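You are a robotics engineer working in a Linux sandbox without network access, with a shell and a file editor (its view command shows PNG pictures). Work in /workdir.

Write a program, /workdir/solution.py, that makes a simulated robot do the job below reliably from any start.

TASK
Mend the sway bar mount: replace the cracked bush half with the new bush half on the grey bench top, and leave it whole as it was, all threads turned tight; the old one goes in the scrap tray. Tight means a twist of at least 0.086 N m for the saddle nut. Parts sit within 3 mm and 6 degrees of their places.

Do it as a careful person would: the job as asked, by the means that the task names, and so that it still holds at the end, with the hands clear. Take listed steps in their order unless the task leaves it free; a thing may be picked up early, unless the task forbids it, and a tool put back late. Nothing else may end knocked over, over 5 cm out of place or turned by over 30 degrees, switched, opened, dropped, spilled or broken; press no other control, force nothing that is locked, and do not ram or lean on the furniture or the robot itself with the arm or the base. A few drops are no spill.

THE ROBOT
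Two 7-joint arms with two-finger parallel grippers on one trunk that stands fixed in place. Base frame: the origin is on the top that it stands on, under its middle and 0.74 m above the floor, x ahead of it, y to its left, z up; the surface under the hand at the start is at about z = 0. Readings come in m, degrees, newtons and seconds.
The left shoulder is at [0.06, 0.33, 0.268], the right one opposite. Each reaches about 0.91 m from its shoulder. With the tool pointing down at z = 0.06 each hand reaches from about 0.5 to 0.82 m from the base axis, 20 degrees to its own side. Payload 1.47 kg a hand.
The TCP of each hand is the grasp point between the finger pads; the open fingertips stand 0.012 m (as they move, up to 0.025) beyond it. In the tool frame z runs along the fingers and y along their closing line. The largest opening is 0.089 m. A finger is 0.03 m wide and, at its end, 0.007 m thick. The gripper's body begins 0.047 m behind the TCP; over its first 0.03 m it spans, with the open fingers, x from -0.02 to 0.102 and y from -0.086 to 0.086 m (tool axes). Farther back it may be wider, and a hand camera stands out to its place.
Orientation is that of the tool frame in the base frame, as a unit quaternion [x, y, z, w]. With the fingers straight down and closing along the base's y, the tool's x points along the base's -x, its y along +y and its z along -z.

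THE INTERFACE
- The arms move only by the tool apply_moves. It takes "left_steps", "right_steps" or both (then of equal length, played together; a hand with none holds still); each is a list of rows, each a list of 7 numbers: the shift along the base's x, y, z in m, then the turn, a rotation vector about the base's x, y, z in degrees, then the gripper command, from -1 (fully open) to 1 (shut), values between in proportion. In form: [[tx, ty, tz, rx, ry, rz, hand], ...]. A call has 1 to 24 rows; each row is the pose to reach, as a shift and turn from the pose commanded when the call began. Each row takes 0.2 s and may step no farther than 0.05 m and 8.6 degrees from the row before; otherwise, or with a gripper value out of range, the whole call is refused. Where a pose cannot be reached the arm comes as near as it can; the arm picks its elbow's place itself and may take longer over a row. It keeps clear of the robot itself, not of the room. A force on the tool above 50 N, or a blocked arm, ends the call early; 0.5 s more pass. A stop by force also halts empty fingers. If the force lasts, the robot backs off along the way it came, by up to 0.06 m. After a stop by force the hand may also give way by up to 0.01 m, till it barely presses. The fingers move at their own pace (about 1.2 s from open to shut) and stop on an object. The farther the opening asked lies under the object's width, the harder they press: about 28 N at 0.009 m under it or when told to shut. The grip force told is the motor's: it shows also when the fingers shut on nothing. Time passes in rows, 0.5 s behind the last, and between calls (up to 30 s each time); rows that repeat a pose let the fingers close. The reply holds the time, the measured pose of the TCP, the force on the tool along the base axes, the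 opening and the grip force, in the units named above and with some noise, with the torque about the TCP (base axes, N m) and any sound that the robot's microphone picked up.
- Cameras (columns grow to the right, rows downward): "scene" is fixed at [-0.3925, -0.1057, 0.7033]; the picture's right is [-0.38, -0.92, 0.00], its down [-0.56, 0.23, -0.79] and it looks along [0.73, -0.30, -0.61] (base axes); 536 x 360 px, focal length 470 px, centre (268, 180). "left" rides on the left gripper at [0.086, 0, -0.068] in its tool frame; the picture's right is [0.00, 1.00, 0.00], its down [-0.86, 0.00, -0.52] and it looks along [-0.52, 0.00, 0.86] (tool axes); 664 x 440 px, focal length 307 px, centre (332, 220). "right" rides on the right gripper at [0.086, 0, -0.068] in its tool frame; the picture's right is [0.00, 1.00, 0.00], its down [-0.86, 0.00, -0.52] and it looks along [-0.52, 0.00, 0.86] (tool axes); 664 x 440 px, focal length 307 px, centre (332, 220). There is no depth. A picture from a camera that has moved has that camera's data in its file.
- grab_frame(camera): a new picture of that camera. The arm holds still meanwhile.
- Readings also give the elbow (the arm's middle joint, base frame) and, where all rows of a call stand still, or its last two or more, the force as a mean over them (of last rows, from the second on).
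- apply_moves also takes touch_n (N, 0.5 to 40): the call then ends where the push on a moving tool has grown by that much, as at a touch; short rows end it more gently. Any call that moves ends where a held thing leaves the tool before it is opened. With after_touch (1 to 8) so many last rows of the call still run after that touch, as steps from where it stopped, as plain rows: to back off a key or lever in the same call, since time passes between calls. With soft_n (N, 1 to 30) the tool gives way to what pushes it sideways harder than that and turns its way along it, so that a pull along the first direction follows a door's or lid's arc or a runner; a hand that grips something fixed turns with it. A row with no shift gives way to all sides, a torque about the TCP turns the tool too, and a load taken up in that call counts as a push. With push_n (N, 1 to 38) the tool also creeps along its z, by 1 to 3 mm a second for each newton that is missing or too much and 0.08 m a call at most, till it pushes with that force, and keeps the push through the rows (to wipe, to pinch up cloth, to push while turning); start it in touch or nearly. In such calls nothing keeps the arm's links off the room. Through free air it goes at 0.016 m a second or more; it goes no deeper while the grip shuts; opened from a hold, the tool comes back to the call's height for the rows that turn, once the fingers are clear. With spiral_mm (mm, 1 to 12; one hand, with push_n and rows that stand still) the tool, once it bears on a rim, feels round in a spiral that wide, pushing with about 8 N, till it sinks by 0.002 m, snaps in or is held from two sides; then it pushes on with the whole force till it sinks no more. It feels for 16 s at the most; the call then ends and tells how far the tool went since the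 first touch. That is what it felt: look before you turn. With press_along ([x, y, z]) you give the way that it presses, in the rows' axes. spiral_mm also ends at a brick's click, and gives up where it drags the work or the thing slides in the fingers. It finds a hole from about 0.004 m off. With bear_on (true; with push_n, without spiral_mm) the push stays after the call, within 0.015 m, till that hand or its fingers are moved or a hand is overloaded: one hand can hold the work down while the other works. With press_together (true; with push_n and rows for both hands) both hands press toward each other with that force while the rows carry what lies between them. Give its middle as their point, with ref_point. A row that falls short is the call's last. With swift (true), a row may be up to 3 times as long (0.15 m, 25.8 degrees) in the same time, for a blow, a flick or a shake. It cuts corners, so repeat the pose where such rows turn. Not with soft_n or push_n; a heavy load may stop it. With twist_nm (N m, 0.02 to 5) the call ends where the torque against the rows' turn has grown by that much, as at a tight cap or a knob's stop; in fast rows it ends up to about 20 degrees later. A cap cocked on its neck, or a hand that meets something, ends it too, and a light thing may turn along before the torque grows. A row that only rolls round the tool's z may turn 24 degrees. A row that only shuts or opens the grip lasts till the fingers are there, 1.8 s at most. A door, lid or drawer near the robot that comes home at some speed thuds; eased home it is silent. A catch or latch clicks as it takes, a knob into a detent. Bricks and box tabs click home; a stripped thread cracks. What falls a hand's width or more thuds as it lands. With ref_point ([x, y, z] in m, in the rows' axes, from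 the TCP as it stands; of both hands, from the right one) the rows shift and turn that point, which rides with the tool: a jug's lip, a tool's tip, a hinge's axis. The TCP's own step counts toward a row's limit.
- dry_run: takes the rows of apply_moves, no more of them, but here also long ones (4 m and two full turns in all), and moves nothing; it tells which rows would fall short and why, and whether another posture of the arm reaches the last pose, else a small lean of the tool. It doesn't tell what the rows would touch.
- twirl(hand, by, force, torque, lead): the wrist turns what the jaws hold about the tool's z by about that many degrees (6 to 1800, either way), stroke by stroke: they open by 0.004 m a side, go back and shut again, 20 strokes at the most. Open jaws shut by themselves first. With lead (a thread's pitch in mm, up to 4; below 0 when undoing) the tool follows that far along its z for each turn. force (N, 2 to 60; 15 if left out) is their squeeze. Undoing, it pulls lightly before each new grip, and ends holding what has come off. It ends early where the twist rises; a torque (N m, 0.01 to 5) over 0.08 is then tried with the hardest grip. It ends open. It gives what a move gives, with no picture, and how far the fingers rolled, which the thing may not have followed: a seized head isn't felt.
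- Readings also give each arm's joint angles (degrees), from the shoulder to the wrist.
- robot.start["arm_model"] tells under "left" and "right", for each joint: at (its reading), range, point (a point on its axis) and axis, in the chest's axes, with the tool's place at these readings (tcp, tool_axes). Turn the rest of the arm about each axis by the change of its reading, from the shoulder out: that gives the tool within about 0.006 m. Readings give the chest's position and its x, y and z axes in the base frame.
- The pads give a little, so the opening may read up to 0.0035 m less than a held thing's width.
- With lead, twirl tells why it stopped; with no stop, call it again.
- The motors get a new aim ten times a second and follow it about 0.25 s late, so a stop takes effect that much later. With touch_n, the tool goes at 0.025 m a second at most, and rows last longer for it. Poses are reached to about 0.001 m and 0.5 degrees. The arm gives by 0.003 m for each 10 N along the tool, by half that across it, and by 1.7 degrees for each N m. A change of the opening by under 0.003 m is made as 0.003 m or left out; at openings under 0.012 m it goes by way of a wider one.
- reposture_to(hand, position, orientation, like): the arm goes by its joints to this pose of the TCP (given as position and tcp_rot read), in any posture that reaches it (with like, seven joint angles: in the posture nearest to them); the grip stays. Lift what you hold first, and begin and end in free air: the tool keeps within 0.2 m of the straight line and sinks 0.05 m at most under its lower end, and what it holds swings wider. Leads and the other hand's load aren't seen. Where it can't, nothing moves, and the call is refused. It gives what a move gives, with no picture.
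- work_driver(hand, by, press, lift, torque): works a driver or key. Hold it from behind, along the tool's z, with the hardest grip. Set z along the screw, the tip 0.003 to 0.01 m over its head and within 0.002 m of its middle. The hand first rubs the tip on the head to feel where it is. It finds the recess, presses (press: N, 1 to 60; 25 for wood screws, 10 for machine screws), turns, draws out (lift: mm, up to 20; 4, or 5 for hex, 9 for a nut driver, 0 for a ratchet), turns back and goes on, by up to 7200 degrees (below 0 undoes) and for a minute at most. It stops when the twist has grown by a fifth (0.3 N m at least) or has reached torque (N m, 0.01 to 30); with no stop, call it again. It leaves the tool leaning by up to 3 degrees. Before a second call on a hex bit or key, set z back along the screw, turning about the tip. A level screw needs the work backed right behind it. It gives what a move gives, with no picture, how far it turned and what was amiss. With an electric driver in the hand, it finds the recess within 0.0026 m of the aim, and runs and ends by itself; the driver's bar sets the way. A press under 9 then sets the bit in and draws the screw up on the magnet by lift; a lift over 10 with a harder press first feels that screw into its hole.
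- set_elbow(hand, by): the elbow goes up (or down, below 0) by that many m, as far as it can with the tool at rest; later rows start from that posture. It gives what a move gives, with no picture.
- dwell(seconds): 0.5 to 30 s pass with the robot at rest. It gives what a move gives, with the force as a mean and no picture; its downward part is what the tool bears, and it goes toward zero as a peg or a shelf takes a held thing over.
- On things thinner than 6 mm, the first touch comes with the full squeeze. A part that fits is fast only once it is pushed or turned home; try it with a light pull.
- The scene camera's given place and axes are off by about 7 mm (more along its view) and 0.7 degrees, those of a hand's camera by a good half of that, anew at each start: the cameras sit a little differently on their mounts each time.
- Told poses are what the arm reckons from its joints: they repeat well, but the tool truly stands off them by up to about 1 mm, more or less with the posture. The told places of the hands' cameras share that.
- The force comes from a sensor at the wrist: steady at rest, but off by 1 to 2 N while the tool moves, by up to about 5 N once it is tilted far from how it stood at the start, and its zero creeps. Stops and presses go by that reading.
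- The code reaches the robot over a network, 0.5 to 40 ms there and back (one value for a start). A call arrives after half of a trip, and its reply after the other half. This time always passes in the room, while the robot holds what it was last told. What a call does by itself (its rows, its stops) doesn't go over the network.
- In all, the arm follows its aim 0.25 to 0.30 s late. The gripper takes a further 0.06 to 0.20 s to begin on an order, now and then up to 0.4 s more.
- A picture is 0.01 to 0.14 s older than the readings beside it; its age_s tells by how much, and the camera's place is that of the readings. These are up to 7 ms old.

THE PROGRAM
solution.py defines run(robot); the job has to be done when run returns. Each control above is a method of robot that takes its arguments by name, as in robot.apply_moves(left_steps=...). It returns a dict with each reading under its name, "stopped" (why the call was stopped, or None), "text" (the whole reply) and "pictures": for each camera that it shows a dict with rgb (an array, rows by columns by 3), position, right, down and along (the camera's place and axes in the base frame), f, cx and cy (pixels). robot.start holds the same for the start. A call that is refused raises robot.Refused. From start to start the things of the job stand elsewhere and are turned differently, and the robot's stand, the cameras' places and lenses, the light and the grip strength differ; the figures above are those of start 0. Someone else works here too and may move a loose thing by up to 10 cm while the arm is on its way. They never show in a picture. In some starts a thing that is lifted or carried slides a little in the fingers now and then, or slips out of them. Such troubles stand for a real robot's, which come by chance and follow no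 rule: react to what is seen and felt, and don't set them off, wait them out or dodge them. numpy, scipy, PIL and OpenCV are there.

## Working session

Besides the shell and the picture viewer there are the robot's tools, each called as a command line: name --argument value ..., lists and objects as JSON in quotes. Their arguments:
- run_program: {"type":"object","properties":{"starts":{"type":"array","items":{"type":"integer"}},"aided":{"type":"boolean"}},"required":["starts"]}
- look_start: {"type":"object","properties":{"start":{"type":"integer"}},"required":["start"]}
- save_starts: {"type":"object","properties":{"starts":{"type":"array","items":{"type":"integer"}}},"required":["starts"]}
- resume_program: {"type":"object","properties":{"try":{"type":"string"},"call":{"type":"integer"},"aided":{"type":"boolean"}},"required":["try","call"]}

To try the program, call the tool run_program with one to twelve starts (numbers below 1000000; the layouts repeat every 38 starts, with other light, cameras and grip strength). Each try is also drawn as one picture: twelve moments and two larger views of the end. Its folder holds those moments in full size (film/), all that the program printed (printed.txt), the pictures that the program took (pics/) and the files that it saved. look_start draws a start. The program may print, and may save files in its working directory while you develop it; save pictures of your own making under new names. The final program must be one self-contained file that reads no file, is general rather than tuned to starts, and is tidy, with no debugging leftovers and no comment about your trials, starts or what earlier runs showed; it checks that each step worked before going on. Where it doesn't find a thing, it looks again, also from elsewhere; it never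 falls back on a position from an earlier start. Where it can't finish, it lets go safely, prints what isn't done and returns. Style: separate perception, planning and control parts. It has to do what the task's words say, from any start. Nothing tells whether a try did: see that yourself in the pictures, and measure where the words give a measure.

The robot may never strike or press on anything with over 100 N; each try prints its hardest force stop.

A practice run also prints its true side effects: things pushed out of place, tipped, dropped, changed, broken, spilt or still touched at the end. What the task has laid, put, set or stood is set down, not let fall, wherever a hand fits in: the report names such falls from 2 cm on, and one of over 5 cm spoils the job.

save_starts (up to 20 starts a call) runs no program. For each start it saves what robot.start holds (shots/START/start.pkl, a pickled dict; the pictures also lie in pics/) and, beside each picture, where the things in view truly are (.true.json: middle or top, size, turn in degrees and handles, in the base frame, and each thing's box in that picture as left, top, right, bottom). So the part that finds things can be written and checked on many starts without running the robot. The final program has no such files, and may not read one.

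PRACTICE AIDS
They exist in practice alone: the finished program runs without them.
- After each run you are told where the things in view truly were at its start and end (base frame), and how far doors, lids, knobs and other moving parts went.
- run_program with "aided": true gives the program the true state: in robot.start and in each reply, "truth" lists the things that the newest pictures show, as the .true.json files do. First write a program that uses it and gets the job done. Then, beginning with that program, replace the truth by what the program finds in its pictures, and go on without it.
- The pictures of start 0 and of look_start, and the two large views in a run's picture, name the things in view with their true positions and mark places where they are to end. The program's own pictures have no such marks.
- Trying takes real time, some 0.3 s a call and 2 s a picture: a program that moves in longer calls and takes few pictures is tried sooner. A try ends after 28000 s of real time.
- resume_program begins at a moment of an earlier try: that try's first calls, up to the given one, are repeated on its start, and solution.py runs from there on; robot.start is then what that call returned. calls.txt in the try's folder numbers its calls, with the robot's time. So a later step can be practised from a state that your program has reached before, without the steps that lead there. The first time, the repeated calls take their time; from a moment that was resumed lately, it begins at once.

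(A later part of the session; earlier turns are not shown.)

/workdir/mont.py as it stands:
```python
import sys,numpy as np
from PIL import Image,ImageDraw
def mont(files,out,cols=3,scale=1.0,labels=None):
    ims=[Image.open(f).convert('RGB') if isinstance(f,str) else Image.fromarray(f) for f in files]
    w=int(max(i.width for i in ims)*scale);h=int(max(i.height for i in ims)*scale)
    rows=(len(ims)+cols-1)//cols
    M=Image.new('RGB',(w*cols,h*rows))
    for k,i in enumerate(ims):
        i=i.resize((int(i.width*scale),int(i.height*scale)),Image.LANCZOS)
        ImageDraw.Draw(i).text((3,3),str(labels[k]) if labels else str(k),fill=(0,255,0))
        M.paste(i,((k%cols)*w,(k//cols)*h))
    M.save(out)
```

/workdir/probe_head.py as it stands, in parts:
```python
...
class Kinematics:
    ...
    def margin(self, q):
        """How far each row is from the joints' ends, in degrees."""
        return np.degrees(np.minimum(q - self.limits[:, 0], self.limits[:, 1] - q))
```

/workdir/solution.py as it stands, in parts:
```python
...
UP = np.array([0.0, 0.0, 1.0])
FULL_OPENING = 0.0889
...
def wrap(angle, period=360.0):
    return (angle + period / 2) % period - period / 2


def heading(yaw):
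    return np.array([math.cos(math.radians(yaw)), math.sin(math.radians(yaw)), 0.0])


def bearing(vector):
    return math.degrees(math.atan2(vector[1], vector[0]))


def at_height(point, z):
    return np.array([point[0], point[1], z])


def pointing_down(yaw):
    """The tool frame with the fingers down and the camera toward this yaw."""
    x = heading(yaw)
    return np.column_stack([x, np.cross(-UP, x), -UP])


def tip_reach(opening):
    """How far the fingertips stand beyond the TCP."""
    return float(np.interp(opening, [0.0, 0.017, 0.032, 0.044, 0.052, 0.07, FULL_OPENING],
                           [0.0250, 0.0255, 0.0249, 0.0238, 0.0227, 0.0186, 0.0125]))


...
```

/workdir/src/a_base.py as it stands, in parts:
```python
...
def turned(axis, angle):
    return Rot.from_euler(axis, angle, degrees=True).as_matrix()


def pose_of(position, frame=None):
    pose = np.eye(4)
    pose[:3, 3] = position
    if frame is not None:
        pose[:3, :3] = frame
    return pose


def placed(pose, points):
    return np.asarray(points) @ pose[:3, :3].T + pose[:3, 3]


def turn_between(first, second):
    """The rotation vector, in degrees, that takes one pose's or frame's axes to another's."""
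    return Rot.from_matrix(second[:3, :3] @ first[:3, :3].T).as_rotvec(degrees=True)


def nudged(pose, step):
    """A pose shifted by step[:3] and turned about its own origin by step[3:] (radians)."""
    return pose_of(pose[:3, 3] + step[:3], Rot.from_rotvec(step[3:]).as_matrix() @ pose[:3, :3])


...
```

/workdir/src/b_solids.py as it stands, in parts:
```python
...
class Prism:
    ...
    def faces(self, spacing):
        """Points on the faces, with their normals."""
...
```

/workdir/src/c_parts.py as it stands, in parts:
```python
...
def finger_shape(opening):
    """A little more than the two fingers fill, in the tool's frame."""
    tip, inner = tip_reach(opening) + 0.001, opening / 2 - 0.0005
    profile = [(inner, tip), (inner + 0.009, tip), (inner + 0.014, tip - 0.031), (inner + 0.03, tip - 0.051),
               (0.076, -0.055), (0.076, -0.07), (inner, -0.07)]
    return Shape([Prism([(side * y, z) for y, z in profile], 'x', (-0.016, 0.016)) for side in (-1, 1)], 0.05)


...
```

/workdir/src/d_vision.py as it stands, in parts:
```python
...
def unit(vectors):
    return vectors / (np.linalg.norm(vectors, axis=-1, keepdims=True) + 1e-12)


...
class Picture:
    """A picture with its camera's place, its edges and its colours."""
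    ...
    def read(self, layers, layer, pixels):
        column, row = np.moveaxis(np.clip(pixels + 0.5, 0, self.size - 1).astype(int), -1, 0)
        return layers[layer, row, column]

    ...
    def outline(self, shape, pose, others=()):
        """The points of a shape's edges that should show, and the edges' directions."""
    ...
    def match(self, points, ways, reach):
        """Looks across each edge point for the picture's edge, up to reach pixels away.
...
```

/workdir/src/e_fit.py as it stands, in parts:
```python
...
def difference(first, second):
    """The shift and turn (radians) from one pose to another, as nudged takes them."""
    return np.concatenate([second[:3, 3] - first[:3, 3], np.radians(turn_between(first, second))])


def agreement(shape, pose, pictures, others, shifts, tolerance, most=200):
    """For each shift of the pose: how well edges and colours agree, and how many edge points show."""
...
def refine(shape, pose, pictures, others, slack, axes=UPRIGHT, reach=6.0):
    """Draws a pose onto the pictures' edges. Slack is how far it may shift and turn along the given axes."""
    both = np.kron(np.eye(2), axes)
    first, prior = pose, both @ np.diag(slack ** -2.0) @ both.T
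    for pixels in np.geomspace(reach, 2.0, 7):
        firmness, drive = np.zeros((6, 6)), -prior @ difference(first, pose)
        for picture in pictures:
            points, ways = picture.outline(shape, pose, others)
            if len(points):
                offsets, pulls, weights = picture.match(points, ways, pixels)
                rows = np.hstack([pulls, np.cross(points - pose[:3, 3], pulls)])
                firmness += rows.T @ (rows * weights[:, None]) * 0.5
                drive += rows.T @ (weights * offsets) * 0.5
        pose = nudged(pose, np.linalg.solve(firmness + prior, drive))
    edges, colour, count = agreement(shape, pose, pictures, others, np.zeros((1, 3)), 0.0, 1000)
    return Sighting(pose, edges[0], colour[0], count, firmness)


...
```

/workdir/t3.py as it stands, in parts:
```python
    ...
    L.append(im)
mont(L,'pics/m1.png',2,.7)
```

```bash
cd /workdir && python3 - <<'E'
s=open('src/e_fit.py').read()
old=s[s.index("    for pixels in np.geomspace(reach, 2.0, 7):"):s.index("    edges, colour, count = agreement(shape, pose, pictures, others, np.zeros")]
new='''    for pixels in np.geomspace(reach, 2.0, 4):
        outlines = [(picture, *picture.outline(shape, pose, others)) for picture in pictures]
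        start = pose
        for _ in range(5):
            firmness, drive = np.zeros((6, 6)), -prior @ difference(first, pose)
            since = pose @ np.linalg.inv(start)
            for picture, points, ways in outlines:
                if len(points):
                    points = placed(since, points)
                    offsets, pulls, weights = picture.match(points, ways @ since[:3, :3].T, pixels)
                    rows = np.hstack([pulls, np.cross(points - pose[:3, 3], pulls)])
                    firmness += rows.T @ (rows * weights[:, None]) * 0.5
                    drive += rows.T @ (weights * offsets) * 0.5
            step = np.linalg.solve(firmness + prior, drive)
            pose = nudged(pose, step)
            if np.linalg.norm(step[:3]) + shape.radius * np.linalg.norm(step[3:]) < 1e-4:
                break
'''
open('src/e_fit.py','w').write(s.replace(old,new))
E
python3 t4.py | sed -n 5,9p
cat > src/g_arm.py <<'E'
# ---------------------------------------------------------------------------- control: one arm

POSTURES = {  # joint angles for a hand straight ahead, and the hand's easiest yaw off its bearing
    'plain': ([0, -25, 0, 100, 0, 80, 0], 0.0),
    'tucked': ([93, -35, -68, 128, 145, -71, -116], -60.0),
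}


class Arm:
    """Moves one arm through tool poses and keeps its readings."""

    def __init__(self, robot, side):
        self.robot, self.side = robot, side
        self.mirror = 1 if side == 'right' else -1
        self.reply = robot.start
        shoulder = np.add(robot.start['arm_model'][side]['point'][0], robot.start['chest position'])
        self.column = at_height(shoulder, 0)
        self.posture = 'plain'
        self.aim = self.pose
        self.asked = FULL_OPENING
        shot = robot.start['pictures'][side]
        axes = Rot.from_matrix(np.column_stack([shot['right'], shot['down'], shot['along']])).as_matrix()
        self.camera_mount = np.linalg.inv(self.pose) @ pose_of(shot['position'], axes)

    def reading(self, name):
        return self.reply[f'{self.side}_{name}']

    @property
    def pose(self):
        return pose_of(self.reading('position'), Rot.from_quat(self.reading('tcp_rot')).as_matrix())

    @property
    def force(self):
        return np.array(self.reply.get(f'{self.side}_mean force', self.reading('force')))

    @property
    def twist(self):
        return self.reading('wrist_torque')[2]

    @property
    def opening(self):
        return self.reading('opening')

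    @property
    def wound(self):
        """How far the hand is rolled from its easiest yaw, unwrapped by the last joint."""
        guess = -self.reading('joint angles')[6] - (70 if self.posture == 'tucked' else 0)
        return guess + wrap(self.strain(self.aim) - guess)

    def strain(self, pose):
        """How far a pose's yaw is from the easiest one there, counted as for the right arm."""
        off = tool_yaw(pose) - bearing(pose[:3, 3] - self.column)
        return wrap(self.mirror * off - POSTURES[self.posture][1])

    def rows(self, poses, openings=None):
        openings = openings or [self.asked] * len(poses)
        return [[*map(float, pose[:3, 3] - self.aim[:3, 3]), *map(float, turn_between(self.aim, pose)),
                 float(np.clip(1 - 2 * opening / FULL_OPENING, -1, 1))] for pose, opening in zip(poses, openings)]

    def can_follow(self, poses):
        try:
            reply = self.robot.dry_run(**{f'{self.side}_steps': self.rows(thinned([self.aim] + list(poses)))})
        except self.robot.Refused:
            return False
        return 'fall short' not in reply['text']

    def play(self, poses, openings=None, **options):
        """One call, one row for each pose. Tells how it ended."""
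        self.reply = self.robot.apply_moves(**{f'{self.side}_steps': self.rows(poses, openings)}, **options)
        self.asked = openings[-1] if openings else self.asked
        stopped = self.reply['stopped']
        if stopped:
            signs = {'left the tool': 'lost', 'as much as was asked': 'touch', 'torque grew': 'twist'}
            outcome = next((word for sign, word in signs.items() if sign in stopped), 'blocked')
        else:
            outcome = 'short' if any('out of reach' in key for key in self.reply) else 'done'
        self.aim = poses[-1] if outcome == 'done' else self.pose
        return outcome

    def follow(self, poses, step=0.03, **options):
        """Goes through these poses in rows of this length at most."""
        rows = filled([self.aim] + list(poses), step, 8.0)
        for first in range(0, len(rows), 20):
            outcome = self.play(rows[first:first + 20], **options)
            if outcome != 'done':
                return outcome
        return 'done'

    def open_to(self, opening):
        return self.play([self.aim], [opening])

    def settle(self):
        """Stands still for a steady force reading."""
        self.play([self.aim] * 3)
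        return self.force

    def change_posture(self, posture, pose):
        like = list(POSTURES[posture][0])
        like[0] += self.mirror * bearing(pose[:3, 3] - self.column)
        try:
            self.reply = self.robot.reposture_to(
                hand=self.side, position=pose[:3, 3].tolist(),
                orientation=Rot.from_matrix(pose[:3, :3]).as_quat().tolist(), like=[float(q) for q in like])
        except self.robot.Refused:
            return False
        self.aim = self.pose
        self.posture = 'tucked' if self.reading('joint angles')[5] < 0 else 'plain'
        return self.posture == posture

    def picture(self, camera_error=None, shot=None):
        """A picture of the hand's camera, with the tool's pose at that moment."""
        shot = shot or self.robot.grab_frame(camera=self.side)['pictures'][self.side]
        picture = Picture(shot, camera_error)
        picture.tool = picture.told @ np.linalg.inv(self.camera_mount)
        picture.blockers = [(finger_shape(self.opening), picture.tool)]
        return picture
E
cat > src/f_plan.py <<'E'
# ---------------------------------------------------------------------------- planning: paths

def tool_yaw(pose):
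    """The yaw of a tool that points more or less down, taken from its closing line."""
    return bearing(pose[:3, 1]) + 90


def raised(pose, by):
    return pose_of(pose[:3, 3] + by * UP, pose[:3, :3])


def between(first, second, share):
    return nudged(first, share * difference(first, second))


def filled(poses, step, angle):
    """The poses after the first, with as many in between as keep the steps this small."""
    rows = []
    for first, second in zip(poses, poses[1:]):
        change = difference(first, second)
        count = max(1, math.ceil(max(np.linalg.norm(change[:3]) / step, math.degrees(np.linalg.norm(change[3:])) / angle)))
        rows += [between(first, second, (k + 1) / count) for k in range(count)]
    return rows


def thinned(poses, most=24):
    """The few poses after the first that trace the same path."""
    poses = list(poses)
    while len(poses) > 2:
        points = np.array([pose[:3, 3] for pose in poses])
        frames = Rot.from_matrix(np.array([pose[:3, :3] for pose in poses]))
        chords = points[2:] - points[:-2]
        shares = ((points[1:-1] - points[:-2]) * chords).sum(1) / ((chords ** 2).sum(1) + 1e-12)
        bends = np.linalg.norm(points[:-2] + np.clip(shares, 0, 1)[:, None] * chords - points[1:-1], axis=1)
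        turns = (frames[2:] * frames[:-2].inv()).magnitude()
        losses = bends + 0.002 * turns + (turns > 1.6)
        if len(poses) <= most + 1 and losses.min() > 0.002:
            break
        del poses[1 + losses.argmin()]
    return poses[1:]


def hand_balls(opening):
    """Balls (x, y, z, radius) in the tool's frame that hold the fingers, the gripper, its camera and the wrist."""
    tip, side = tip_reach(opening) - 0.004, opening / 2 + 0.004
    balls = [(x, way * side, tip, 0.005) for x in (-0.012, 0, 0.012) for way in (-1, 1)]
    balls += [(0, way * (side + 0.008), tip - 0.03, 0.016) for way in (-1, 1)]
    balls += [(0, y, -0.066, 0.024) for y in (-0.064, -0.03, 0, 0.03, 0.064)]
    balls += [(0.085, y, z, 0.024) for y in (-0.025, 0.025) for z in (-0.068, -0.1)]
    return np.array(balls + [(0, 0, -0.12, 0.055), (0, 0, -0.19, 0.06), (0, 0, -0.26, 0.07)])


def shape_balls(shape, pose):
    points = placed(pose, np.vstack([shape.corners, shape.faces[::5, 0]]))
    return np.column_stack([points, np.zeros(len(points))])


def lifts_needed(poses, balls, bodies, margin):
    """How far each pose has to be raised for its balls to pass over the bodies' hulls by a margin."""
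    points = np.array([placed(pose, balls[:, :3]) for pose in poses])
    lifts = np.full(len(poses), -np.inf)
    for shape, pose in bodies:
        near = np.linalg.norm((points - pose[:3, 3])[..., :2], axis=2) < shape.radius + balls[:, 3] + 2 * margin
        normals = shape.planes[:, :3] @ pose[:3, :3].T
        room = (np.broadcast_to(balls[:, 3], near.shape)[near] + margin)[:, None] - shape.planes[:, 3] \
            - (points[near] - pose[:3, 3]) @ normals.T
        slopes = np.where(np.abs(normals[:, 2]) < 1e-4, 1e-4, normals[:, 2])
        top = np.where(slopes > 0, room / slopes, np.inf).min(1)
        bottom = np.where(slopes < 0, room / slopes, -np.inf).max(1)
        needs = np.full(near.shape, -np.inf)
        needs[near] = np.where(top > bottom, top, -np.inf)
        lifts = np.maximum(lifts, needs.max(1))
    return lifts


def ground_tracks(column, start, goal):
    """Ways over the bench from one point to another that keep off the arm's own column."""
    (near, first), (far, last) = [(np.linalg.norm((p - column)[:2]), bearing(p - column)) for p in (start, goal)]
    last = first + wrap(last - first)
    corners = [[]]
    if abs(last - first) > 10:
        corners += [[(radius, first), (radius, last)] for radius in (min(near, far), max(near, far), 0.19, 0.3)]
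    for via in corners:
        stops = np.array([(near, first), *via, (far, last)])
        track = [stops[0]]
        for a, b in zip(stops, stops[1:]):
            length = math.hypot(b[0] - a[0], math.radians(b[1] - a[1]) * max(a[0], b[0]))
            track += list(np.linspace(a, b, 1 + math.ceil(length / 0.012))[1:])
        yield np.array(track)


def level_route(arm, start, wound, goal, track):
    """Poses along a track that roll the hand the way that unwinds it."""
    roll = arm.mirror * (arm.strain(goal) - wound)
    count = max(len(track), 2 + int(abs(roll) / 8))
    shares = np.linspace(0, 1, count)
    radii, bearings = (np.interp(shares, np.linspace(0, 1, len(track)), track[:, k]) for k in (0, 1))
    leans = [pose_of((0, 0, pose[2, 3]), pointing_down(tool_yaw(pose)).T @ pose[:3, :3]) for pose in (start, goal)]
    route = []
    for share, radius, azimuth in zip(shares, radii, bearings):
        lean = between(*leans, share)
        yaw = tool_yaw(start) + azimuth - bearings[0] + share * roll
        route.append(pose_of(arm.column + radius * heading(azimuth) + lean[:3, 3], pointing_down(yaw) @ lean[:3, :3]))
    return route


def routes(arm, start, wound, goal, sets, margin, ceiling, low=False):
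    """Paths between two tool poses, the least high first. Sets are pairs of balls and what they must clear.

    A low path keeps to the height of its lower end wherever it can.
    """
    found = []
    for track in ground_tracks(arm.column, start[:3, 3], goal[:3, 3]):
        route = level_route(arm, start, wound, goal, track)
        if low:
            route = [raised(pose, min(start[2, 3], goal[2, 3]) - pose[2, 3]) for pose in route]
        lifts = np.max([lifts_needed(route, balls, bodies, margin) for balls, bodies in sets], axis=0)
        lifts = ndimage.maximum_filter1d(np.maximum(lifts, 0), 3)
        if lifts.max() <= ceiling:
            heights = np.array([pose[2, 3] for pose in route]) + lifts
            found.append((lifts.max() + 0.002 * len(track),
                          [raised(pose, z - pose[2, 3]) for pose, z in zip(route, heights)] + [goal]))
    return [route for _, route in sorted(found, key=lambda entry: entry[0])]
E
cat > exp_survey.py <<'E'
def viewpoint(arm, azimuth, radius=0.36, z=0.38, lean=31):
    yaw=arm.mirror*azimuth
    return pose_of(arm.column+radius*heading(yaw)+z*UP, pointing_down(yaw)@turned('y',lean))
def goto(arm,goal):
    for r in routes(arm,arm.aim,arm.wound,goal,[(hand_balls(arm.opening),[])],.01,.3):
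        if arm.can_follow(r): return arm.follow(thinned([arm.aim]+r),0.045)
    return 'no way'
def run(robot):
    R,L=Arm(robot,'right'),Arm(robot,'left')
    print('wound',R.wound,L.wound)
    print(L.follow([raised(L.aim,.42-L.aim[2,3])]))
    d=unit(at_height(L.aim[:3,3],0)-L.column)
    print(L.follow([pose_of(L.column+.25*d+.42*UP,L.aim[:3,:3])]))
    print(R.follow([raised(R.aim,.38-R.aim[2,3])]))
    for az in (-20,25,60):
        o=goto(R,viewpoint(R,az)); print(az,o,R.reading('joint angles'),R.wound)
        if o=='done':
            p=R.picture(); print('tool diff',(difference(R.pose,p.tool)*1000).round(1))
    robot.grab_frame(camera='scene')
E
cat > build.sh <<'E'
#!/bin/bash
# build.sh [extra files]: concatenates src/ into solution.py
cd /workdir; python3 - "$@" <<'P'
import glob,sys
parts=[open(f).read().strip('\n') for f in sorted(glob.glob('src/[a-z]_*.py'))+sys.argv[1:]]
s='\n\n\n'.join(parts)+'\n'; compile(s,'solution.py','exec'); open('solution.py','w').write(s); print(len(s.splitlines()),'lines')
P
E
chmod +x build.sh; mv src/d_old_tail.txt /tmp/; ./build.sh exp_survey.py
```

```text
[ 0.2113 -0.2526  0.0028] yaw -45.0 tilt 0.5  e 0.86 c 0.90 n 809 s 0.87 | [ 2.130e-01 -2.531e-01  1.000e-04] -44.96 [ 0.02 -0.95  1.88] [ 0.38 -0.17 -0.1 ] 4.9
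[ 0.2131 -0.2533  0.0007] yaw -44.9 tilt 0.0  e 0.83 c 0.94 n 727 s 0.86 | [ 2.135e-01 -2.536e-01  1.000e-04] -44.93 [-0.05 -1.67  1.92] [ 0.38 -0.16 -0.09] 5.3
[ 0.2108 -0.2529  0.0008] yaw -45.0 tilt 0.1  e 0.82 c 0.99 n 999 s 0.87 | [ 2.118e-01 -2.547e-01  2.000e-04] -44.92 [ 1.71 -1.35  2.42] [ 0.39 -0.09 -0.1 ] 5.9
[ 2.116e-01 -2.546e-01 -2.000e-04] yaw -45.0 tilt 0.1  e 0.81 c 0.99 n 791 s 0.87 | [ 2.118e-01 -2.547e-01  2.000e-04] -45.01 [ 1.84 -1.45  2.31] [ 0.35 -0.15 -0.03] 6.4
[ 2.117e-01 -2.548e-01  1.000e-04] yaw -45.0 tilt 0.2  e 0.82 c 0.94 n 890 s 0.86 | [ 2.118e-01 -2.547e-01  2.000e-04] -45.02 [ 1.92 -1.53  2.27] [ 0.32 -0.16 -0.02] 6.9
995 lines
```

run_program --starts '[0,3,9,10,12,15,17,20,27,33,35,36]'

```text
start 0: the program ran to its end; ended at 16 s after 14 calls; force stops 0; side effects: none; picture: runs/016_start0/film.png
truly, at the start (base frame, m): bush half middle [0.204, -0.476, 0.014], turned 85.0 degrees; bar stub middle [0.212, -0.255, 0.048], turned -45.0 degrees; bush half middle [0.212, -0.255, 0.063], turned -45.0 degrees; saddle clamp middle [0.212, -0.255, 0.066], turned -45.0 degrees; saddle nut middle [0.165, -0.208, 0.061], turned -45.0 degrees; saddle nut middle [0.259, -0.301, 0.061], turned -45.0 degrees; cracked bush half middle [0.212, -0.255, 0.034], turned -45.0 degrees; tray top [0.422, -0.352, 0.004], turned 152.0 degrees; leaflet middle [0.404, -0.029, 0.133], turned -42.0 degrees; scrap tray middle [0.422, -0.352, 0.015], turned 152.0 degrees
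truly, at the end (base frame, m): bar stub middle [0.212, -0.255, 0.048], turned -45.0 degrees; bush half middle [0.212, -0.255, 0.063], turned -45.0 degrees; saddle clamp middle [0.212, -0.255, 0.066], turned -45.0 degrees; saddle nut middle [0.165, -0.208, 0.061], turned -45.0 degrees; saddle nut middle [0.259, -0.301, 0.061], turned -45.0 degrees; cracked bush half middle [0.212, -0.255, 0.034], turned -45.0 degrees; tray top [0.422, -0.352, 0.004], turned 152.0 degrees; leaflet middle [0.404, -0.029, 0.133], turned -42.0 degrees
wound -148.4722546579926 129.82282755722434
done
done
done
-20 done [-14.5, -47.5, -3.7, 142.3, -4.9, 54.1, 4.1] -5.329070518200751e-15
tool diff [-0.2  0.3 -0.3  2.3  0.5 -0.6]
25 done [14.2, -48.0, 7.7, 142.3, 9.1, 54.5, -7.2] 1.1546319456101628e-14
tool diff [-0.2  0.1 -0.1  1.5  0.4  0.1]
60 done [36.6, -49.6, 15.5, 141.6, 20.2, 57.2, -16.4] -7.105427357601002e-15
tool diff [ 0.2  0.2 -0.3  0.3 -0.5  0.7]

start 3: the program ran to its end; ended at 17 s after 14 calls; force stops 0; side effects: none; picture: runs/016_start3/film.png
truly, at the start (base frame, m): bush half middle [0.248, -0.391, 0.014], turned -146.0 degrees; bar stub middle [0.212, -0.255, 0.048], turned -45.0 degrees; bush half middle [0.212, -0.255, 0.063], turned -45.0 degrees; saddle clamp middle [0.212, -0.255, 0.066], turned -45.0 degrees; saddle nut middle [0.165, -0.208, 0.061], turned -45.0 degrees; saddle nut middle [0.259, -0.301, 0.061], turned -45.0 degrees; cracked bush half middle [0.212, -0.255, 0.034], turned -45.0 degrees; tray top [0.532, -0.321, 0.004], turned -70.0 degrees; leaflet middle [0.342, -0.043, 0.133], turned -44.0 degrees; scrap tray middle [0.532, -0.321, 0.015], turned -70.0 degrees
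truly, at the end (base frame, m): bush half middle [0.248, -0.391, 0.014], turned -146.0 degrees; bar stub middle [0.212, -0.255, 0.048], turned -45.0 degrees; bush half middle [0.212, -0.255, 0.063], turned -45.0 degrees; saddle clamp middle [0.212, -0.255, 0.066], turned -45.0 degrees; saddle nut middle [0.165, -0.208, 0.061], turned -45.0 degrees; saddle nut middle [0.259, -0.301, 0.061], turned -45.0 degrees; cracked bush half middle [0.212, -0.255, 0.034], turned -45.0 degrees; tray top [0.532, -0.321, 0.004], turned -70.0 degrees; leaflet middle [0.342, -0.043, 0.133], turned -44.0 degrees
wound -153.59661974158223 128.50672632190742
done
done
done
-20 done [-16.9, -47.5, -2.0, 142.4, -3.1, 54.0, 2.4] 5.773159728050814e-15
tool diff [-0.4 -0.   0.   1.6  1.3 -2. ]
25 done [12.2, -48.3, 8.8, 142.3, 11.1, 54.9, -9.1] 5.329070518200751e-15
tool diff [-0.1  0.2 -0.1 -0.4  4.3 -1.8]
60 done [33.4, -50.4, 17.6, 141.5, 22.8, 58.1, -18.6] 7.105427357601002e-15
tool diff [ 0.  -0.   0.2 -1.2  3.  -2.3]

start 9: the program ran to its end; ended at 16 s after 14 calls; force stops 0; side effects: none; picture: runs/016_start9/film.png
truly, at the start (base frame, m): bush half middle [0.32, -0.27, 0.014], turned -44.0 degrees; bar stub middle [0.212, -0.255, 0.048], turned -45.0 degrees; bush half middle [0.212, -0.255, 0.063], turned -45.0 degrees; saddle clamp middle [0.212, -0.255, 0.066], turned -45.0 degrees; saddle nut middle [0.165, -0.208, 0.061], turned -45.0 degrees; saddle nut middle [0.259, -0.301, 0.061], turned -45.0 degrees; cracked bush half middle [0.212, -0.255, 0.034], turned -45.0 degrees; tray top [0.307, -0.51, 0.004], turned 30.0 degrees; leaflet middle [0.412, -0.035, 0.133], turned -49.0 degrees; scrap tray middle [0.307, -0.51, 0.015], turned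 30.0 degrees
truly, at the end (base frame, m): bush half middle [0.32, -0.27, 0.014], turned -44.0 degrees; bar stub middle [0.212, -0.255, 0.048], turned -45.0 degrees; bush half middle [0.212, -0.255, 0.063], turned -45.0 degrees; saddle clamp middle [0.212, -0.255, 0.066], turned -45.0 degrees; saddle nut middle [0.165, -0.208, 0.061], turned -45.0 degrees; saddle nut middle [0.259, -0.301, 0.061], turned -45.0 degrees; cracked bush half middle [0.212, -0.255, 0.034], turned -45.0 degrees; tray top [0.307, -0.51, 0.004], turned 30.0 degrees; leaflet middle [0.412, -0.035, 0.133], turned -49.0 degrees
wound -161.73404959852496 139.56444911554587
done
done
done
-20 done [-8.3, -48.0, -7.8, 142.4, -10.4, 54.6, 8.6] -5.329070518200751e-15
tool diff [-0.   0.1  0.2  1.3  1.   0.3]
25 done [20.0, -47.5, 3.4, 142.4, 4.5, 54.1, -3.7] 1.1546319456101628e-14
tool diff [-0.2  0.1 -0.3  1.5  0.4  1.1]
60 done [42.0, -48.9, 12.1, 142.0, 15.6, 55.9, -12.9] -5.329070518200751e-15
tool diff [ 0.2  0.  -0.2  1.4  0.6  0.5]

start 10: the program ran to its end; ended at 16 s after 14 calls; force stops 0; side effects: none; picture: runs/016_start10/film.png
truly, at the start (base frame, m): bush half middle [0.256, -0.373, 0.014], turned -52.0 degrees; bar stub middle [0.177, -0.219, 0.048], turned -45.0 degrees; bush half middle [0.177, -0.219, 0.063], turned -45.0 degrees; saddle clamp middle [0.177, -0.219, 0.066], turned -45.0 degrees; saddle nut middle [0.13, -0.173, 0.061], turned -45.0 degrees; saddle nut middle [0.223, -0.266, 0.061], turned -45.0 degrees; cracked bush half middle [0.177, -0.219, 0.034], turned -45.0 degrees; tray top [0.427, -0.452, 0.004], turned -23.0 degrees; leaflet middle [0.288, 0.0, 0.133], turned -57.0 degrees; scrap tray middle [0.427, -0.452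, 0.015], turned -23.0 degrees
truly, at the end (base frame, m): bush half middle [0.256, -0.373, 0.014], turned -52.0 degrees; bar stub middle [0.177, -0.219, 0.048], turned -45.0 degrees; bush half middle [0.177, -0.219, 0.063], turned -45.0 degrees; saddle clamp middle [0.177, -0.219, 0.066], turned -45.0 degrees; saddle nut middle [0.13, -0.173, 0.061], turned -45.0 degrees; saddle nut middle [0.223, -0.266, 0.061], turned -45.0 degrees; cracked bush half middle [0.177, -0.219, 0.034], turned -45.0 degrees; tray top [0.427, -0.452, 0.004], turned -23.0 degrees; leaflet middle [0.288, 0.0, 0.133], turned -57.0 degrees
wound -148.39971991079432 128.4643975245899
done
done
done
-20 done [-9.1, -48.0, -7.4, 142.3, -9.7, 54.6, 8.0] 0.0
tool diff [ 0.   0.3 -0.1  5.6  0.8  2.6]
25 done [19.1, -47.6, 4.2, 142.3, 4.8, 54.3, -3.9] -5.773159728050814e-15
tool diff [-0.5  0.4 -0.2  2.5  1.8  0.1]
60 done [41.2, -48.8, 12.8, 141.8, 16.1, 56.0, -13.0] 0.0
tool diff [-0.3  0.1  0.2  1.2  3.7  0.8]

start 12: the program ran to its end; ended at 13 s after 16 calls; force stops 0; side effects: none; picture: runs/016_start12/film.png
truly, at the start (base frame, m): bush half middle [0.015, -0.206, 0.014], turned 133.0 degrees; bar stub middle [0.17, 0.07, 0.048], turned -90.0 degrees; bush half middle [0.17, 0.07, 0.063], turned -90.0 degrees; saddle clamp middle [0.17, 0.07, 0.066], turned -90.0 degrees; saddle nut middle [0.17, 0.136, 0.061], turned -90.0 degrees; saddle nut middle [0.17, 0.004, 0.061], turned -90.0 degrees; tray top [0.185, -0.115, 0.004], turned -174.0 degrees; leaflet middle [0.502, 0.159, 0.133], turned -89.0 degrees; scrap tray middle [0.185, -0.115, 0.015], turned -174.0 degrees
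truly, at the end (base frame, m): bush half middle [0.015, -0.206, 0.014], turned 133.0 degrees; bar stub middle [0.17, 0.07, 0.048], turned -90.0 degrees; bush half middle [0.17, 0.07, 0.063], turned -90.0 degrees; saddle clamp middle [0.17, 0.07, 0.066], turned -90.0 degrees; saddle nut middle [0.17, 0.136, 0.061], turned -90.0 degrees; saddle nut middle [0.17, 0.004, 0.061], turned -90.0 degrees; tray top [0.185, -0.115, 0.004], turned -174.0 degrees; scrap tray middle [0.185, -0.115, 0.015], turned -174.0 degrees; leaflet middle [0.502, 0.159, 0.133], turned -89.0 degrees
wound 147.104381921659 156.99269345561652
done
done
done
-20 no way [58.6, -21.8, -19.8, 112.1, -7.3, 88.5, -139.8] 147.104381921659
25 done [17.1, -47.5, 5.5, 142.2, 6.8, 54.5, -5.6] 5.329070518200751e-15
tool diff [-0.4  0.1  0.1  0.5  1.4  0.5]
60 done [39.3, -49.2, 13.9, 141.9, 18.0, 56.3, -14.6] 5.329070518200751e-15
tool diff [-0.5 -0.2  0.2  0.3  0.2  1.1]

start 15: the program ran to its end; ended at 16 s after 14 calls; force stops 0; side effects: none; picture: runs/016_start15/film.png
truly, at the start (base frame, m): bush half middle [0.193, -0.396, 0.014], turned 58.0 degrees; bar stub middle [0.212, -0.255, 0.048], turned -45.0 degrees; bush half middle [0.212, -0.255, 0.063], turned -45.0 degrees; saddle clamp middle [0.212, -0.255, 0.066], turned -45.0 degrees; saddle nut middle [0.165, -0.208, 0.061], turned -45.0 degrees; saddle nut middle [0.259, -0.301, 0.061], turned -45.0 degrees; cracked bush half middle [0.212, -0.255, 0.034], turned -45.0 degrees; tray top [0.376, -0.437, 0.004], turned -61.0 degrees; leaflet middle [0.344, -0.101, 0.133], turned -51.0 degrees; scrap tray middle [0.376, -0.437, 0.015], turned -61.0 degrees
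truly, at the end (base frame, m): bush half middle [0.193, -0.396, 0.014], turned 58.0 degrees; bar stub middle [0.212, -0.255, 0.048], turned -45.0 degrees; bush half middle [0.212, -0.255, 0.063], turned -45.0 degrees; saddle clamp middle [0.212, -0.255, 0.066], turned -45.0 degrees; saddle nut middle [0.165, -0.208, 0.061], turned -45.0 degrees; saddle nut middle [0.259, -0.301, 0.061], turned -45.0 degrees; cracked bush half middle [0.212, -0.255, 0.034], turned -45.0 degrees; tray top [0.376, -0.437, 0.004], turned -61.0 degrees; leaflet middle [0.344, -0.101, 0.133], turned -51.0 degrees
wound -146.8627346953137 129.48877397067793
done
done
done
-20 done [-14.9, -47.5, -3.5, 142.4, -4.4, 54.1, 3.7] -1.1546319456101628e-14
tool diff [-0.  -0.1  0.   0.3  0.6  0.4]
25 done [13.8, -48.0, 7.7, 142.4, 9.8, 54.4, -7.8] -1.1546319456101628e-14
tool diff [ 0.2  0.1  0.  -1.8 -0.2  0.3]
60 done [36.1, -49.8, 16.1, 141.7, 20.4, 57.0, -16.6] 7.105427357601002e-15
tool diff [ 0.  -0.1 -0.1 -1.6  0.3 -0.9]

start 17: the program ran to its end; ended at 15 s after 14 calls; force stops 0; side effects: none; picture: runs/016_start17/film.png
truly, at the start (base frame, m): bush half middle [0.321, -0.194, 0.014], turned 60.0 degrees; bar stub middle [0.212, -0.255, 0.048], turned -45.0 degrees; bush half middle [0.212, -0.255, 0.063], turned -45.0 degrees; saddle clamp middle [0.212, -0.255, 0.066], turned -45.0 degrees; saddle nut middle [0.165, -0.208, 0.061], turned -45.0 degrees; saddle nut middle [0.259, -0.301, 0.061], turned -45.0 degrees; cracked bush half middle [0.212, -0.255, 0.034], turned -45.0 degrees; tray top [0.374, -0.508, 0.004], turned -79.0 degrees; scrap tray middle [0.374, -0.508, 0.015], turned -79.0 degrees; leaflet middle [0.513, -0.126, 0.133],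 turned -49.0 degrees
truly, at the end (base frame, m): bush half middle [0.321, -0.194, 0.014], turned 60.0 degrees; bar stub middle [0.212, -0.255, 0.048], turned -45.0 degrees; bush half middle [0.212, -0.255, 0.063], turned -45.0 degrees; saddle clamp middle [0.212, -0.255, 0.066], turned -45.0 degrees; saddle nut middle [0.165, -0.208, 0.061], turned -45.0 degrees; saddle nut middle [0.259, -0.301, 0.061], turned -45.0 degrees; cracked bush half middle [0.212, -0.255, 0.034], turned -45.0 degrees; tray top [0.374, -0.508, 0.004], turned -79.0 degrees; leaflet middle [0.513, -0.126, 0.133], turned -49.0 degrees
wound -158.06133281411695 124.14525517871886
done
done
done
-20 done [-24.3, -47.2, 2.8, 142.2, 4.0, 54.2, -3.4] -5.773159728050814e-15
tool diff [-0.  -0.2  0.4 -3.   3.7 -0.1]
25 done [4.2, -49.0, 13.9, 141.7, 18.1, 56.4, -14.7] 1.0658141036401503e-14
tool diff [ 0.  -0.1  0.5 -2.5  0.8 -0.8]
60 done [25.8, -52.2, 22.0, 140.8, 29.0, 60.5, -23.8] -1.0658141036401503e-14
tool diff [ 0.2 -0.1  0.1 -3.   0.1 -0.1]

start 20: the program ran to its end; ended at 15 s after 14 calls; force stops 0; side effects: none; picture: runs/016_start20/film.png
truly, at the start (base frame, m): bush half middle [0.018, -0.182, 0.014], turned -31.0 degrees; bar stub middle [0.17, -0.03, 0.048], turned -90.0 degrees; bush half middle [0.17, -0.03, 0.063], turned -90.0 degrees; saddle clamp middle [0.17, -0.03, 0.066], turned -90.0 degrees; saddle nut middle [0.17, 0.036, 0.061], turned -90.0 degrees; saddle nut middle [0.17, -0.096, 0.061], turned -90.0 degrees; tray top [0.256, -0.291, 0.004], turned -95.0 degrees; leaflet middle [0.492, -0.118, 0.133], turned -95.0 degrees; scrap tray middle [0.256, -0.291, 0.015], turned -95.0 degrees
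truly, at the end (base frame, m): bush half middle [0.018, -0.182, 0.014], turned -31.0 degrees; bar stub middle [0.17, -0.03, 0.048], turned -90.0 degrees; bush half middle [0.17, -0.03, 0.063], turned -90.0 degrees; saddle clamp middle [0.17, -0.03, 0.066], turned -90.0 degrees; saddle nut middle [0.17, 0.036, 0.061], turned -90.0 degrees; saddle nut middle [0.17, -0.096, 0.061], turned -90.0 degrees; tray top [0.256, -0.291, 0.004], turned -95.0 degrees; leaflet middle [0.492, -0.118, 0.133], turned -95.0 degrees
wound -144.52406534201117 125.32603522169529
done
done
done
-20 done [-8.7, -48.1, -7.6, 142.4, -10.0, 54.8, 8.2] -1.0658141036401503e-14
tool diff [ 0.5  0.4 -0.1  2.6 -2.4  0.3]
25 done [19.6, -47.5, 3.9, 142.3, 4.5, 54.3, -3.8] -1.1546319456101628e-14
tool diff [ 0.2  0.4 -0.2  2.4 -0.6  1.9]
60 done [41.6, -48.9, 12.5, 141.9, 15.8, 56.0, -13.0] 0.0
tool diff [-0.1  0.6 -0.2  2.2 -0.1 -0.1]

start 27: the program ran to its end; ended at 11 s after 15 calls; force stops 0; side effects: none; picture: runs/016_start27/film.png
truly, at the start (base frame, m): bush half middle [0.109, -0.007, 0.014], turned -107.0 degrees; bar stub middle [0.17, 0.17, 0.048], turned -90.0 degrees; bush half middle [0.17, 0.17, 0.063], turned -90.0 degrees; saddle clamp middle [0.17, 0.17, 0.066], turned -90.0 degrees; saddle nut middle [0.17, 0.236, 0.061], turned -90.0 degrees; saddle nut middle [0.17, 0.104, 0.061], turned -90.0 degrees; tray top [0.236, -0.177, 0.004], turned -73.0 degrees; leaflet middle [0.464, 0.248, 0.133], turned -79.0 degrees; scrap tray middle [0.236, -0.177, 0.015], turned -73.0 degrees
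truly, at the end (base frame, m): bush half middle [0.109, -0.007, 0.014], turned -107.0 degrees; bar stub middle [0.17, 0.17, 0.048], turned -90.0 degrees; bush half middle [0.17, 0.17, 0.063], turned -90.0 degrees; saddle clamp middle [0.17, 0.17, 0.066], turned -90.0 degrees; saddle nut middle [0.17, 0.236, 0.061], turned -90.0 degrees; saddle nut middle [0.17, 0.104, 0.061], turned -90.0 degrees; cracked bush half middle [0.17, 0.17, 0.034], turned -90.0 degrees; tray top [0.236, -0.177, 0.004], turned -73.0 degrees; scrap tray middle [0.236, -0.177, 0.015], turned -73.0 degrees; leaflet middle [0.464, 0.248, 0.133], turned -79.0 degrees
wound 132.5934711929201 -157.41258894249202
done
done
done
-20 no way [43.2, 2.9, 4.3, 88.6, -0.2, 88.5, -132.5] 132.5934711929201
25 done [9.2, -48.3, 10.7, 141.9, 13.7, 55.5, -11.3] -1.0658141036401503e-14
tool diff [ 0.1  0.  -0.1  1.4 -0.2 -0.8]
60 done [31.8, -50.9, 18.6, 141.5, 24.4, 58.3, -19.9] -7.105427357601002e-15
tool diff [-0.  -0.2 -0.3  0.2  0.9  1.2]

start 33: the program ran to its end; ended at 15 s after 14 calls; force stops 0; side effects: none; picture: runs/016_start33/film.png
truly, at the start (base frame, m): bush half middle [0.19, -0.437, 0.014], turned 7.0 degrees; bar stub middle [0.212, -0.255, 0.048], turned -45.0 degrees; bush half middle [0.212, -0.255, 0.063], turned -45.0 degrees; saddle clamp middle [0.212, -0.255, 0.066], turned -45.0 degrees; saddle nut middle [0.165, -0.208, 0.061], turned -45.0 degrees; saddle nut middle [0.259, -0.301, 0.061], turned -45.0 degrees; cracked bush half middle [0.212, -0.255, 0.034], turned -45.0 degrees; tray top [0.568, -0.34, 0.004], turned -8.0 degrees; leaflet middle [0.27, -0.001, 0.133], turned -51.0 degrees; scrap tray middle [0.568, -0.34, 0.015], turned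 -8.0 degrees
truly, at the end (base frame, m): bush half middle [0.19, -0.437, 0.014], turned 7.0 degrees; bar stub middle [0.212, -0.255, 0.048], turned -45.0 degrees; bush half middle [0.212, -0.255, 0.063], turned -45.0 degrees; saddle clamp middle [0.212, -0.255, 0.066], turned -45.0 degrees; saddle nut middle [0.165, -0.208, 0.061], turned -45.0 degrees; saddle nut middle [0.259, -0.301, 0.061], turned -45.0 degrees; cracked bush half middle [0.212, -0.255, 0.034], turned -45.0 degrees; tray top [0.568, -0.34, 0.004], turned -8.0 degrees; leaflet middle [0.27, -0.001, 0.133], turned -51.0 degrees
wound -165.20822245285484 125.80042486695959
done
done
done
-20 done [-11.5, -47.7, -5.8, 142.4, -7.7, 54.3, 6.1] -5.329070518200751e-15
tool diff [ 0.1  0.3  0.2 -0.1 -0.2 -1. ]
25 done [17.0, -47.5, 5.6, 142.1, 6.7, 54.6, -5.5] 0.0
tool diff [-0.4  0.3  0.3  2.   1.7 -0.6]
60 done [39.3, -49.2, 14.1, 141.8, 17.9, 56.3, -14.6] 5.329070518200751e-15
tool diff [-0.1 -0.4  0.2  1.3  2.5 -1.1]

start 35: the program ran to its end; ended at 10 s after 15 calls; force stops 0; side effects: none; picture: runs/016_start35/film.png
truly, at the start (base frame, m): bush half middle [0.008, -0.116, 0.014], turned 118.0 degrees; bar stub middle [0.17, 0.17, 0.048], turned -90.0 degrees; bush half middle [0.17, 0.17, 0.063], turned -90.0 degrees; saddle clamp middle [0.17, 0.17, 0.066], turned -90.0 degrees; tray top [0.213, -0.09, 0.004], turned -81.0 degrees; leaflet middle [0.474, 0.25, 0.133], turned -82.0 degrees; scrap tray middle [0.213, -0.09, 0.015], turned -81.0 degrees
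truly, at the end (base frame, m): bush half middle [0.008, -0.116, 0.014], turned 118.0 degrees; bar stub middle [0.17, 0.17, 0.048], turned -90.0 degrees; bush half middle [0.17, 0.17, 0.063], turned -90.0 degrees; saddle clamp middle [0.17, 0.17, 0.066], turned -90.0 degrees; saddle nut middle [0.17, 0.236, 0.061], turned -90.0 degrees; saddle nut middle [0.17, 0.104, 0.061], turned -90.0 degrees; cracked bush half middle [0.17, 0.17, 0.034], turned -90.0 degrees; tray top [0.213, -0.09, 0.004], turned -81.0 degrees; scrap tray middle [0.213, -0.09, 0.015], turned -81.0 degrees; leaflet middle [0.474, 0.25, 0.133], turned -82.0 degrees
wound 132.4177250739998 -161.99822605027038
done
done
done
-20 no way [42.5, 3.2, 5.3, 88.3, -0.3, 88.5, -132.2] 132.4177250739998
25 done [8.7, -48.7, 10.9, 142.3, 14.5, 55.3, -11.6] 5.329070518200751e-15
tool diff [ 0.1  0.5  0.1 -0.1  0.6  0.2]
60 done [31.1, -51.1, 19.0, 141.4, 24.7, 58.6, -20.2] 1.0658141036401503e-14
tool diff [-0.2  0.3  0.1  0.4 -1.1 -0.5]

start 36: the program ran to its end; ended at 16 s after 14 calls; force stops 0; side effects: none; picture: runs/016_start36/film.png
truly, at the start (base frame, m): bush half middle [0.366, -0.348, 0.014], turned -48.0 degrees; bar stub middle [0.212, -0.255, 0.048], turned -45.0 degrees; bush half middle [0.212, -0.255, 0.063], turned -45.0 degrees; saddle clamp middle [0.212, -0.255, 0.066], turned -45.0 degrees; saddle nut middle [0.165, -0.208, 0.061], turned -45.0 degrees; saddle nut middle [0.259, -0.301, 0.061], turned -45.0 degrees; cracked bush half middle [0.212, -0.255, 0.034], turned -45.0 degrees; tray top [0.345, -0.526, 0.004], turned 2.0 degrees; leaflet middle [0.403, -0.128, 0.133], turned -58.0 degrees; scrap tray middle [0.345, -0.526, 0.015], turned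 2.0 degrees
truly, at the end (base frame, m): bush half middle [0.366, -0.348, 0.014], turned -48.0 degrees; bar stub middle [0.212, -0.255, 0.048], turned -45.0 degrees; bush half middle [0.212, -0.255, 0.063], turned -45.0 degrees; saddle clamp middle [0.212, -0.255, 0.066], turned -45.0 degrees; saddle nut middle [0.165, -0.208, 0.061], turned -45.0 degrees; saddle nut middle [0.259, -0.301, 0.061], turned -45.0 degrees; cracked bush half middle [0.212, -0.255, 0.034], turned -45.0 degrees; tray top [0.345, -0.526, 0.004], turned 2.0 degrees; leaflet middle [0.403, -0.128, 0.133], turned -58.0 degrees
wound -152.17094444498724 139.76364169072622
done
done
done
-20 done [-20.0, -47.7, 0.0, 142.7, 0.1, 53.7, -0.1] 5.689893001203927e-15
tool diff [ 0.1  0.2 -0.3  3.6 -0.7  0.6]
25 done [8.1, -48.7, 11.7, 141.9, 14.5, 55.8, -11.7] 1.0658141036401503e-14
tool diff [-0.1  0.2 -0.1  1.4 -2.  -0.2]
60 done [29.6, -51.2, 19.9, 141.0, 25.9, 59.2, -21.0] 0.0
tool diff [-0.1  0.2 -0.5  1.6 -0.6 -1.5]
```

```bash
cd /workdir
python3 - <<'E'
s=open('src/g_arm.py').read()
old=s[s.index("    def rows(self"):s.index("    def can_follow")]
new='''    def rows(self, poses, openings=None):
        rows, last = [], np.zeros(3)
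        for pose, opening in zip(poses, openings or [self.asked] * len(poses)):
            turn = turn_between(self.aim, pose)
            last = min(turn, turn - 360 * unit(turn), key=lambda way: np.linalg.norm(way - last))
            grip = np.clip(1 - 2 * opening / FULL_OPENING, -1, 1)
            rows.append([float(value) for value in (*(pose[:3, 3] - self.aim[:3, 3]), *last, grip)])
        return rows

'''
s=s.replace(old,new)
old=s[s.index("        shot = robot.start['pictures'][side]"):s.index("    def reading")]
s=s.replace(old,"        self.camera_mounts = []\n\n")
s=s.replace('''        picture.tool = picture.told @ np.linalg.inv(self.camera_mount)
''','''        self.camera_mounts.append(np.linalg.inv(picture.told) @ self.pose)
        first = self.camera_mounts[0]
        picture.tool = picture.told @ nudged(first, np.mean([difference(first, m) for m in self.camera_mounts], 0))
''')
open('src/g_arm.py','w').write(s)
from mont import mont
import glob
F=[]
for s in (15,27,35): F+=sorted(glob.glob(f'runs/016_start{s}/pics/0[0-9][1-9]_*.png')+glob.glob(f'runs/016_start{s}/pics/0[1-9]0_*.png'))
mont(F[:9],'pics/m1.png',3,.8,[f[9:] for f in F])
E
```

```text
(no output)
```

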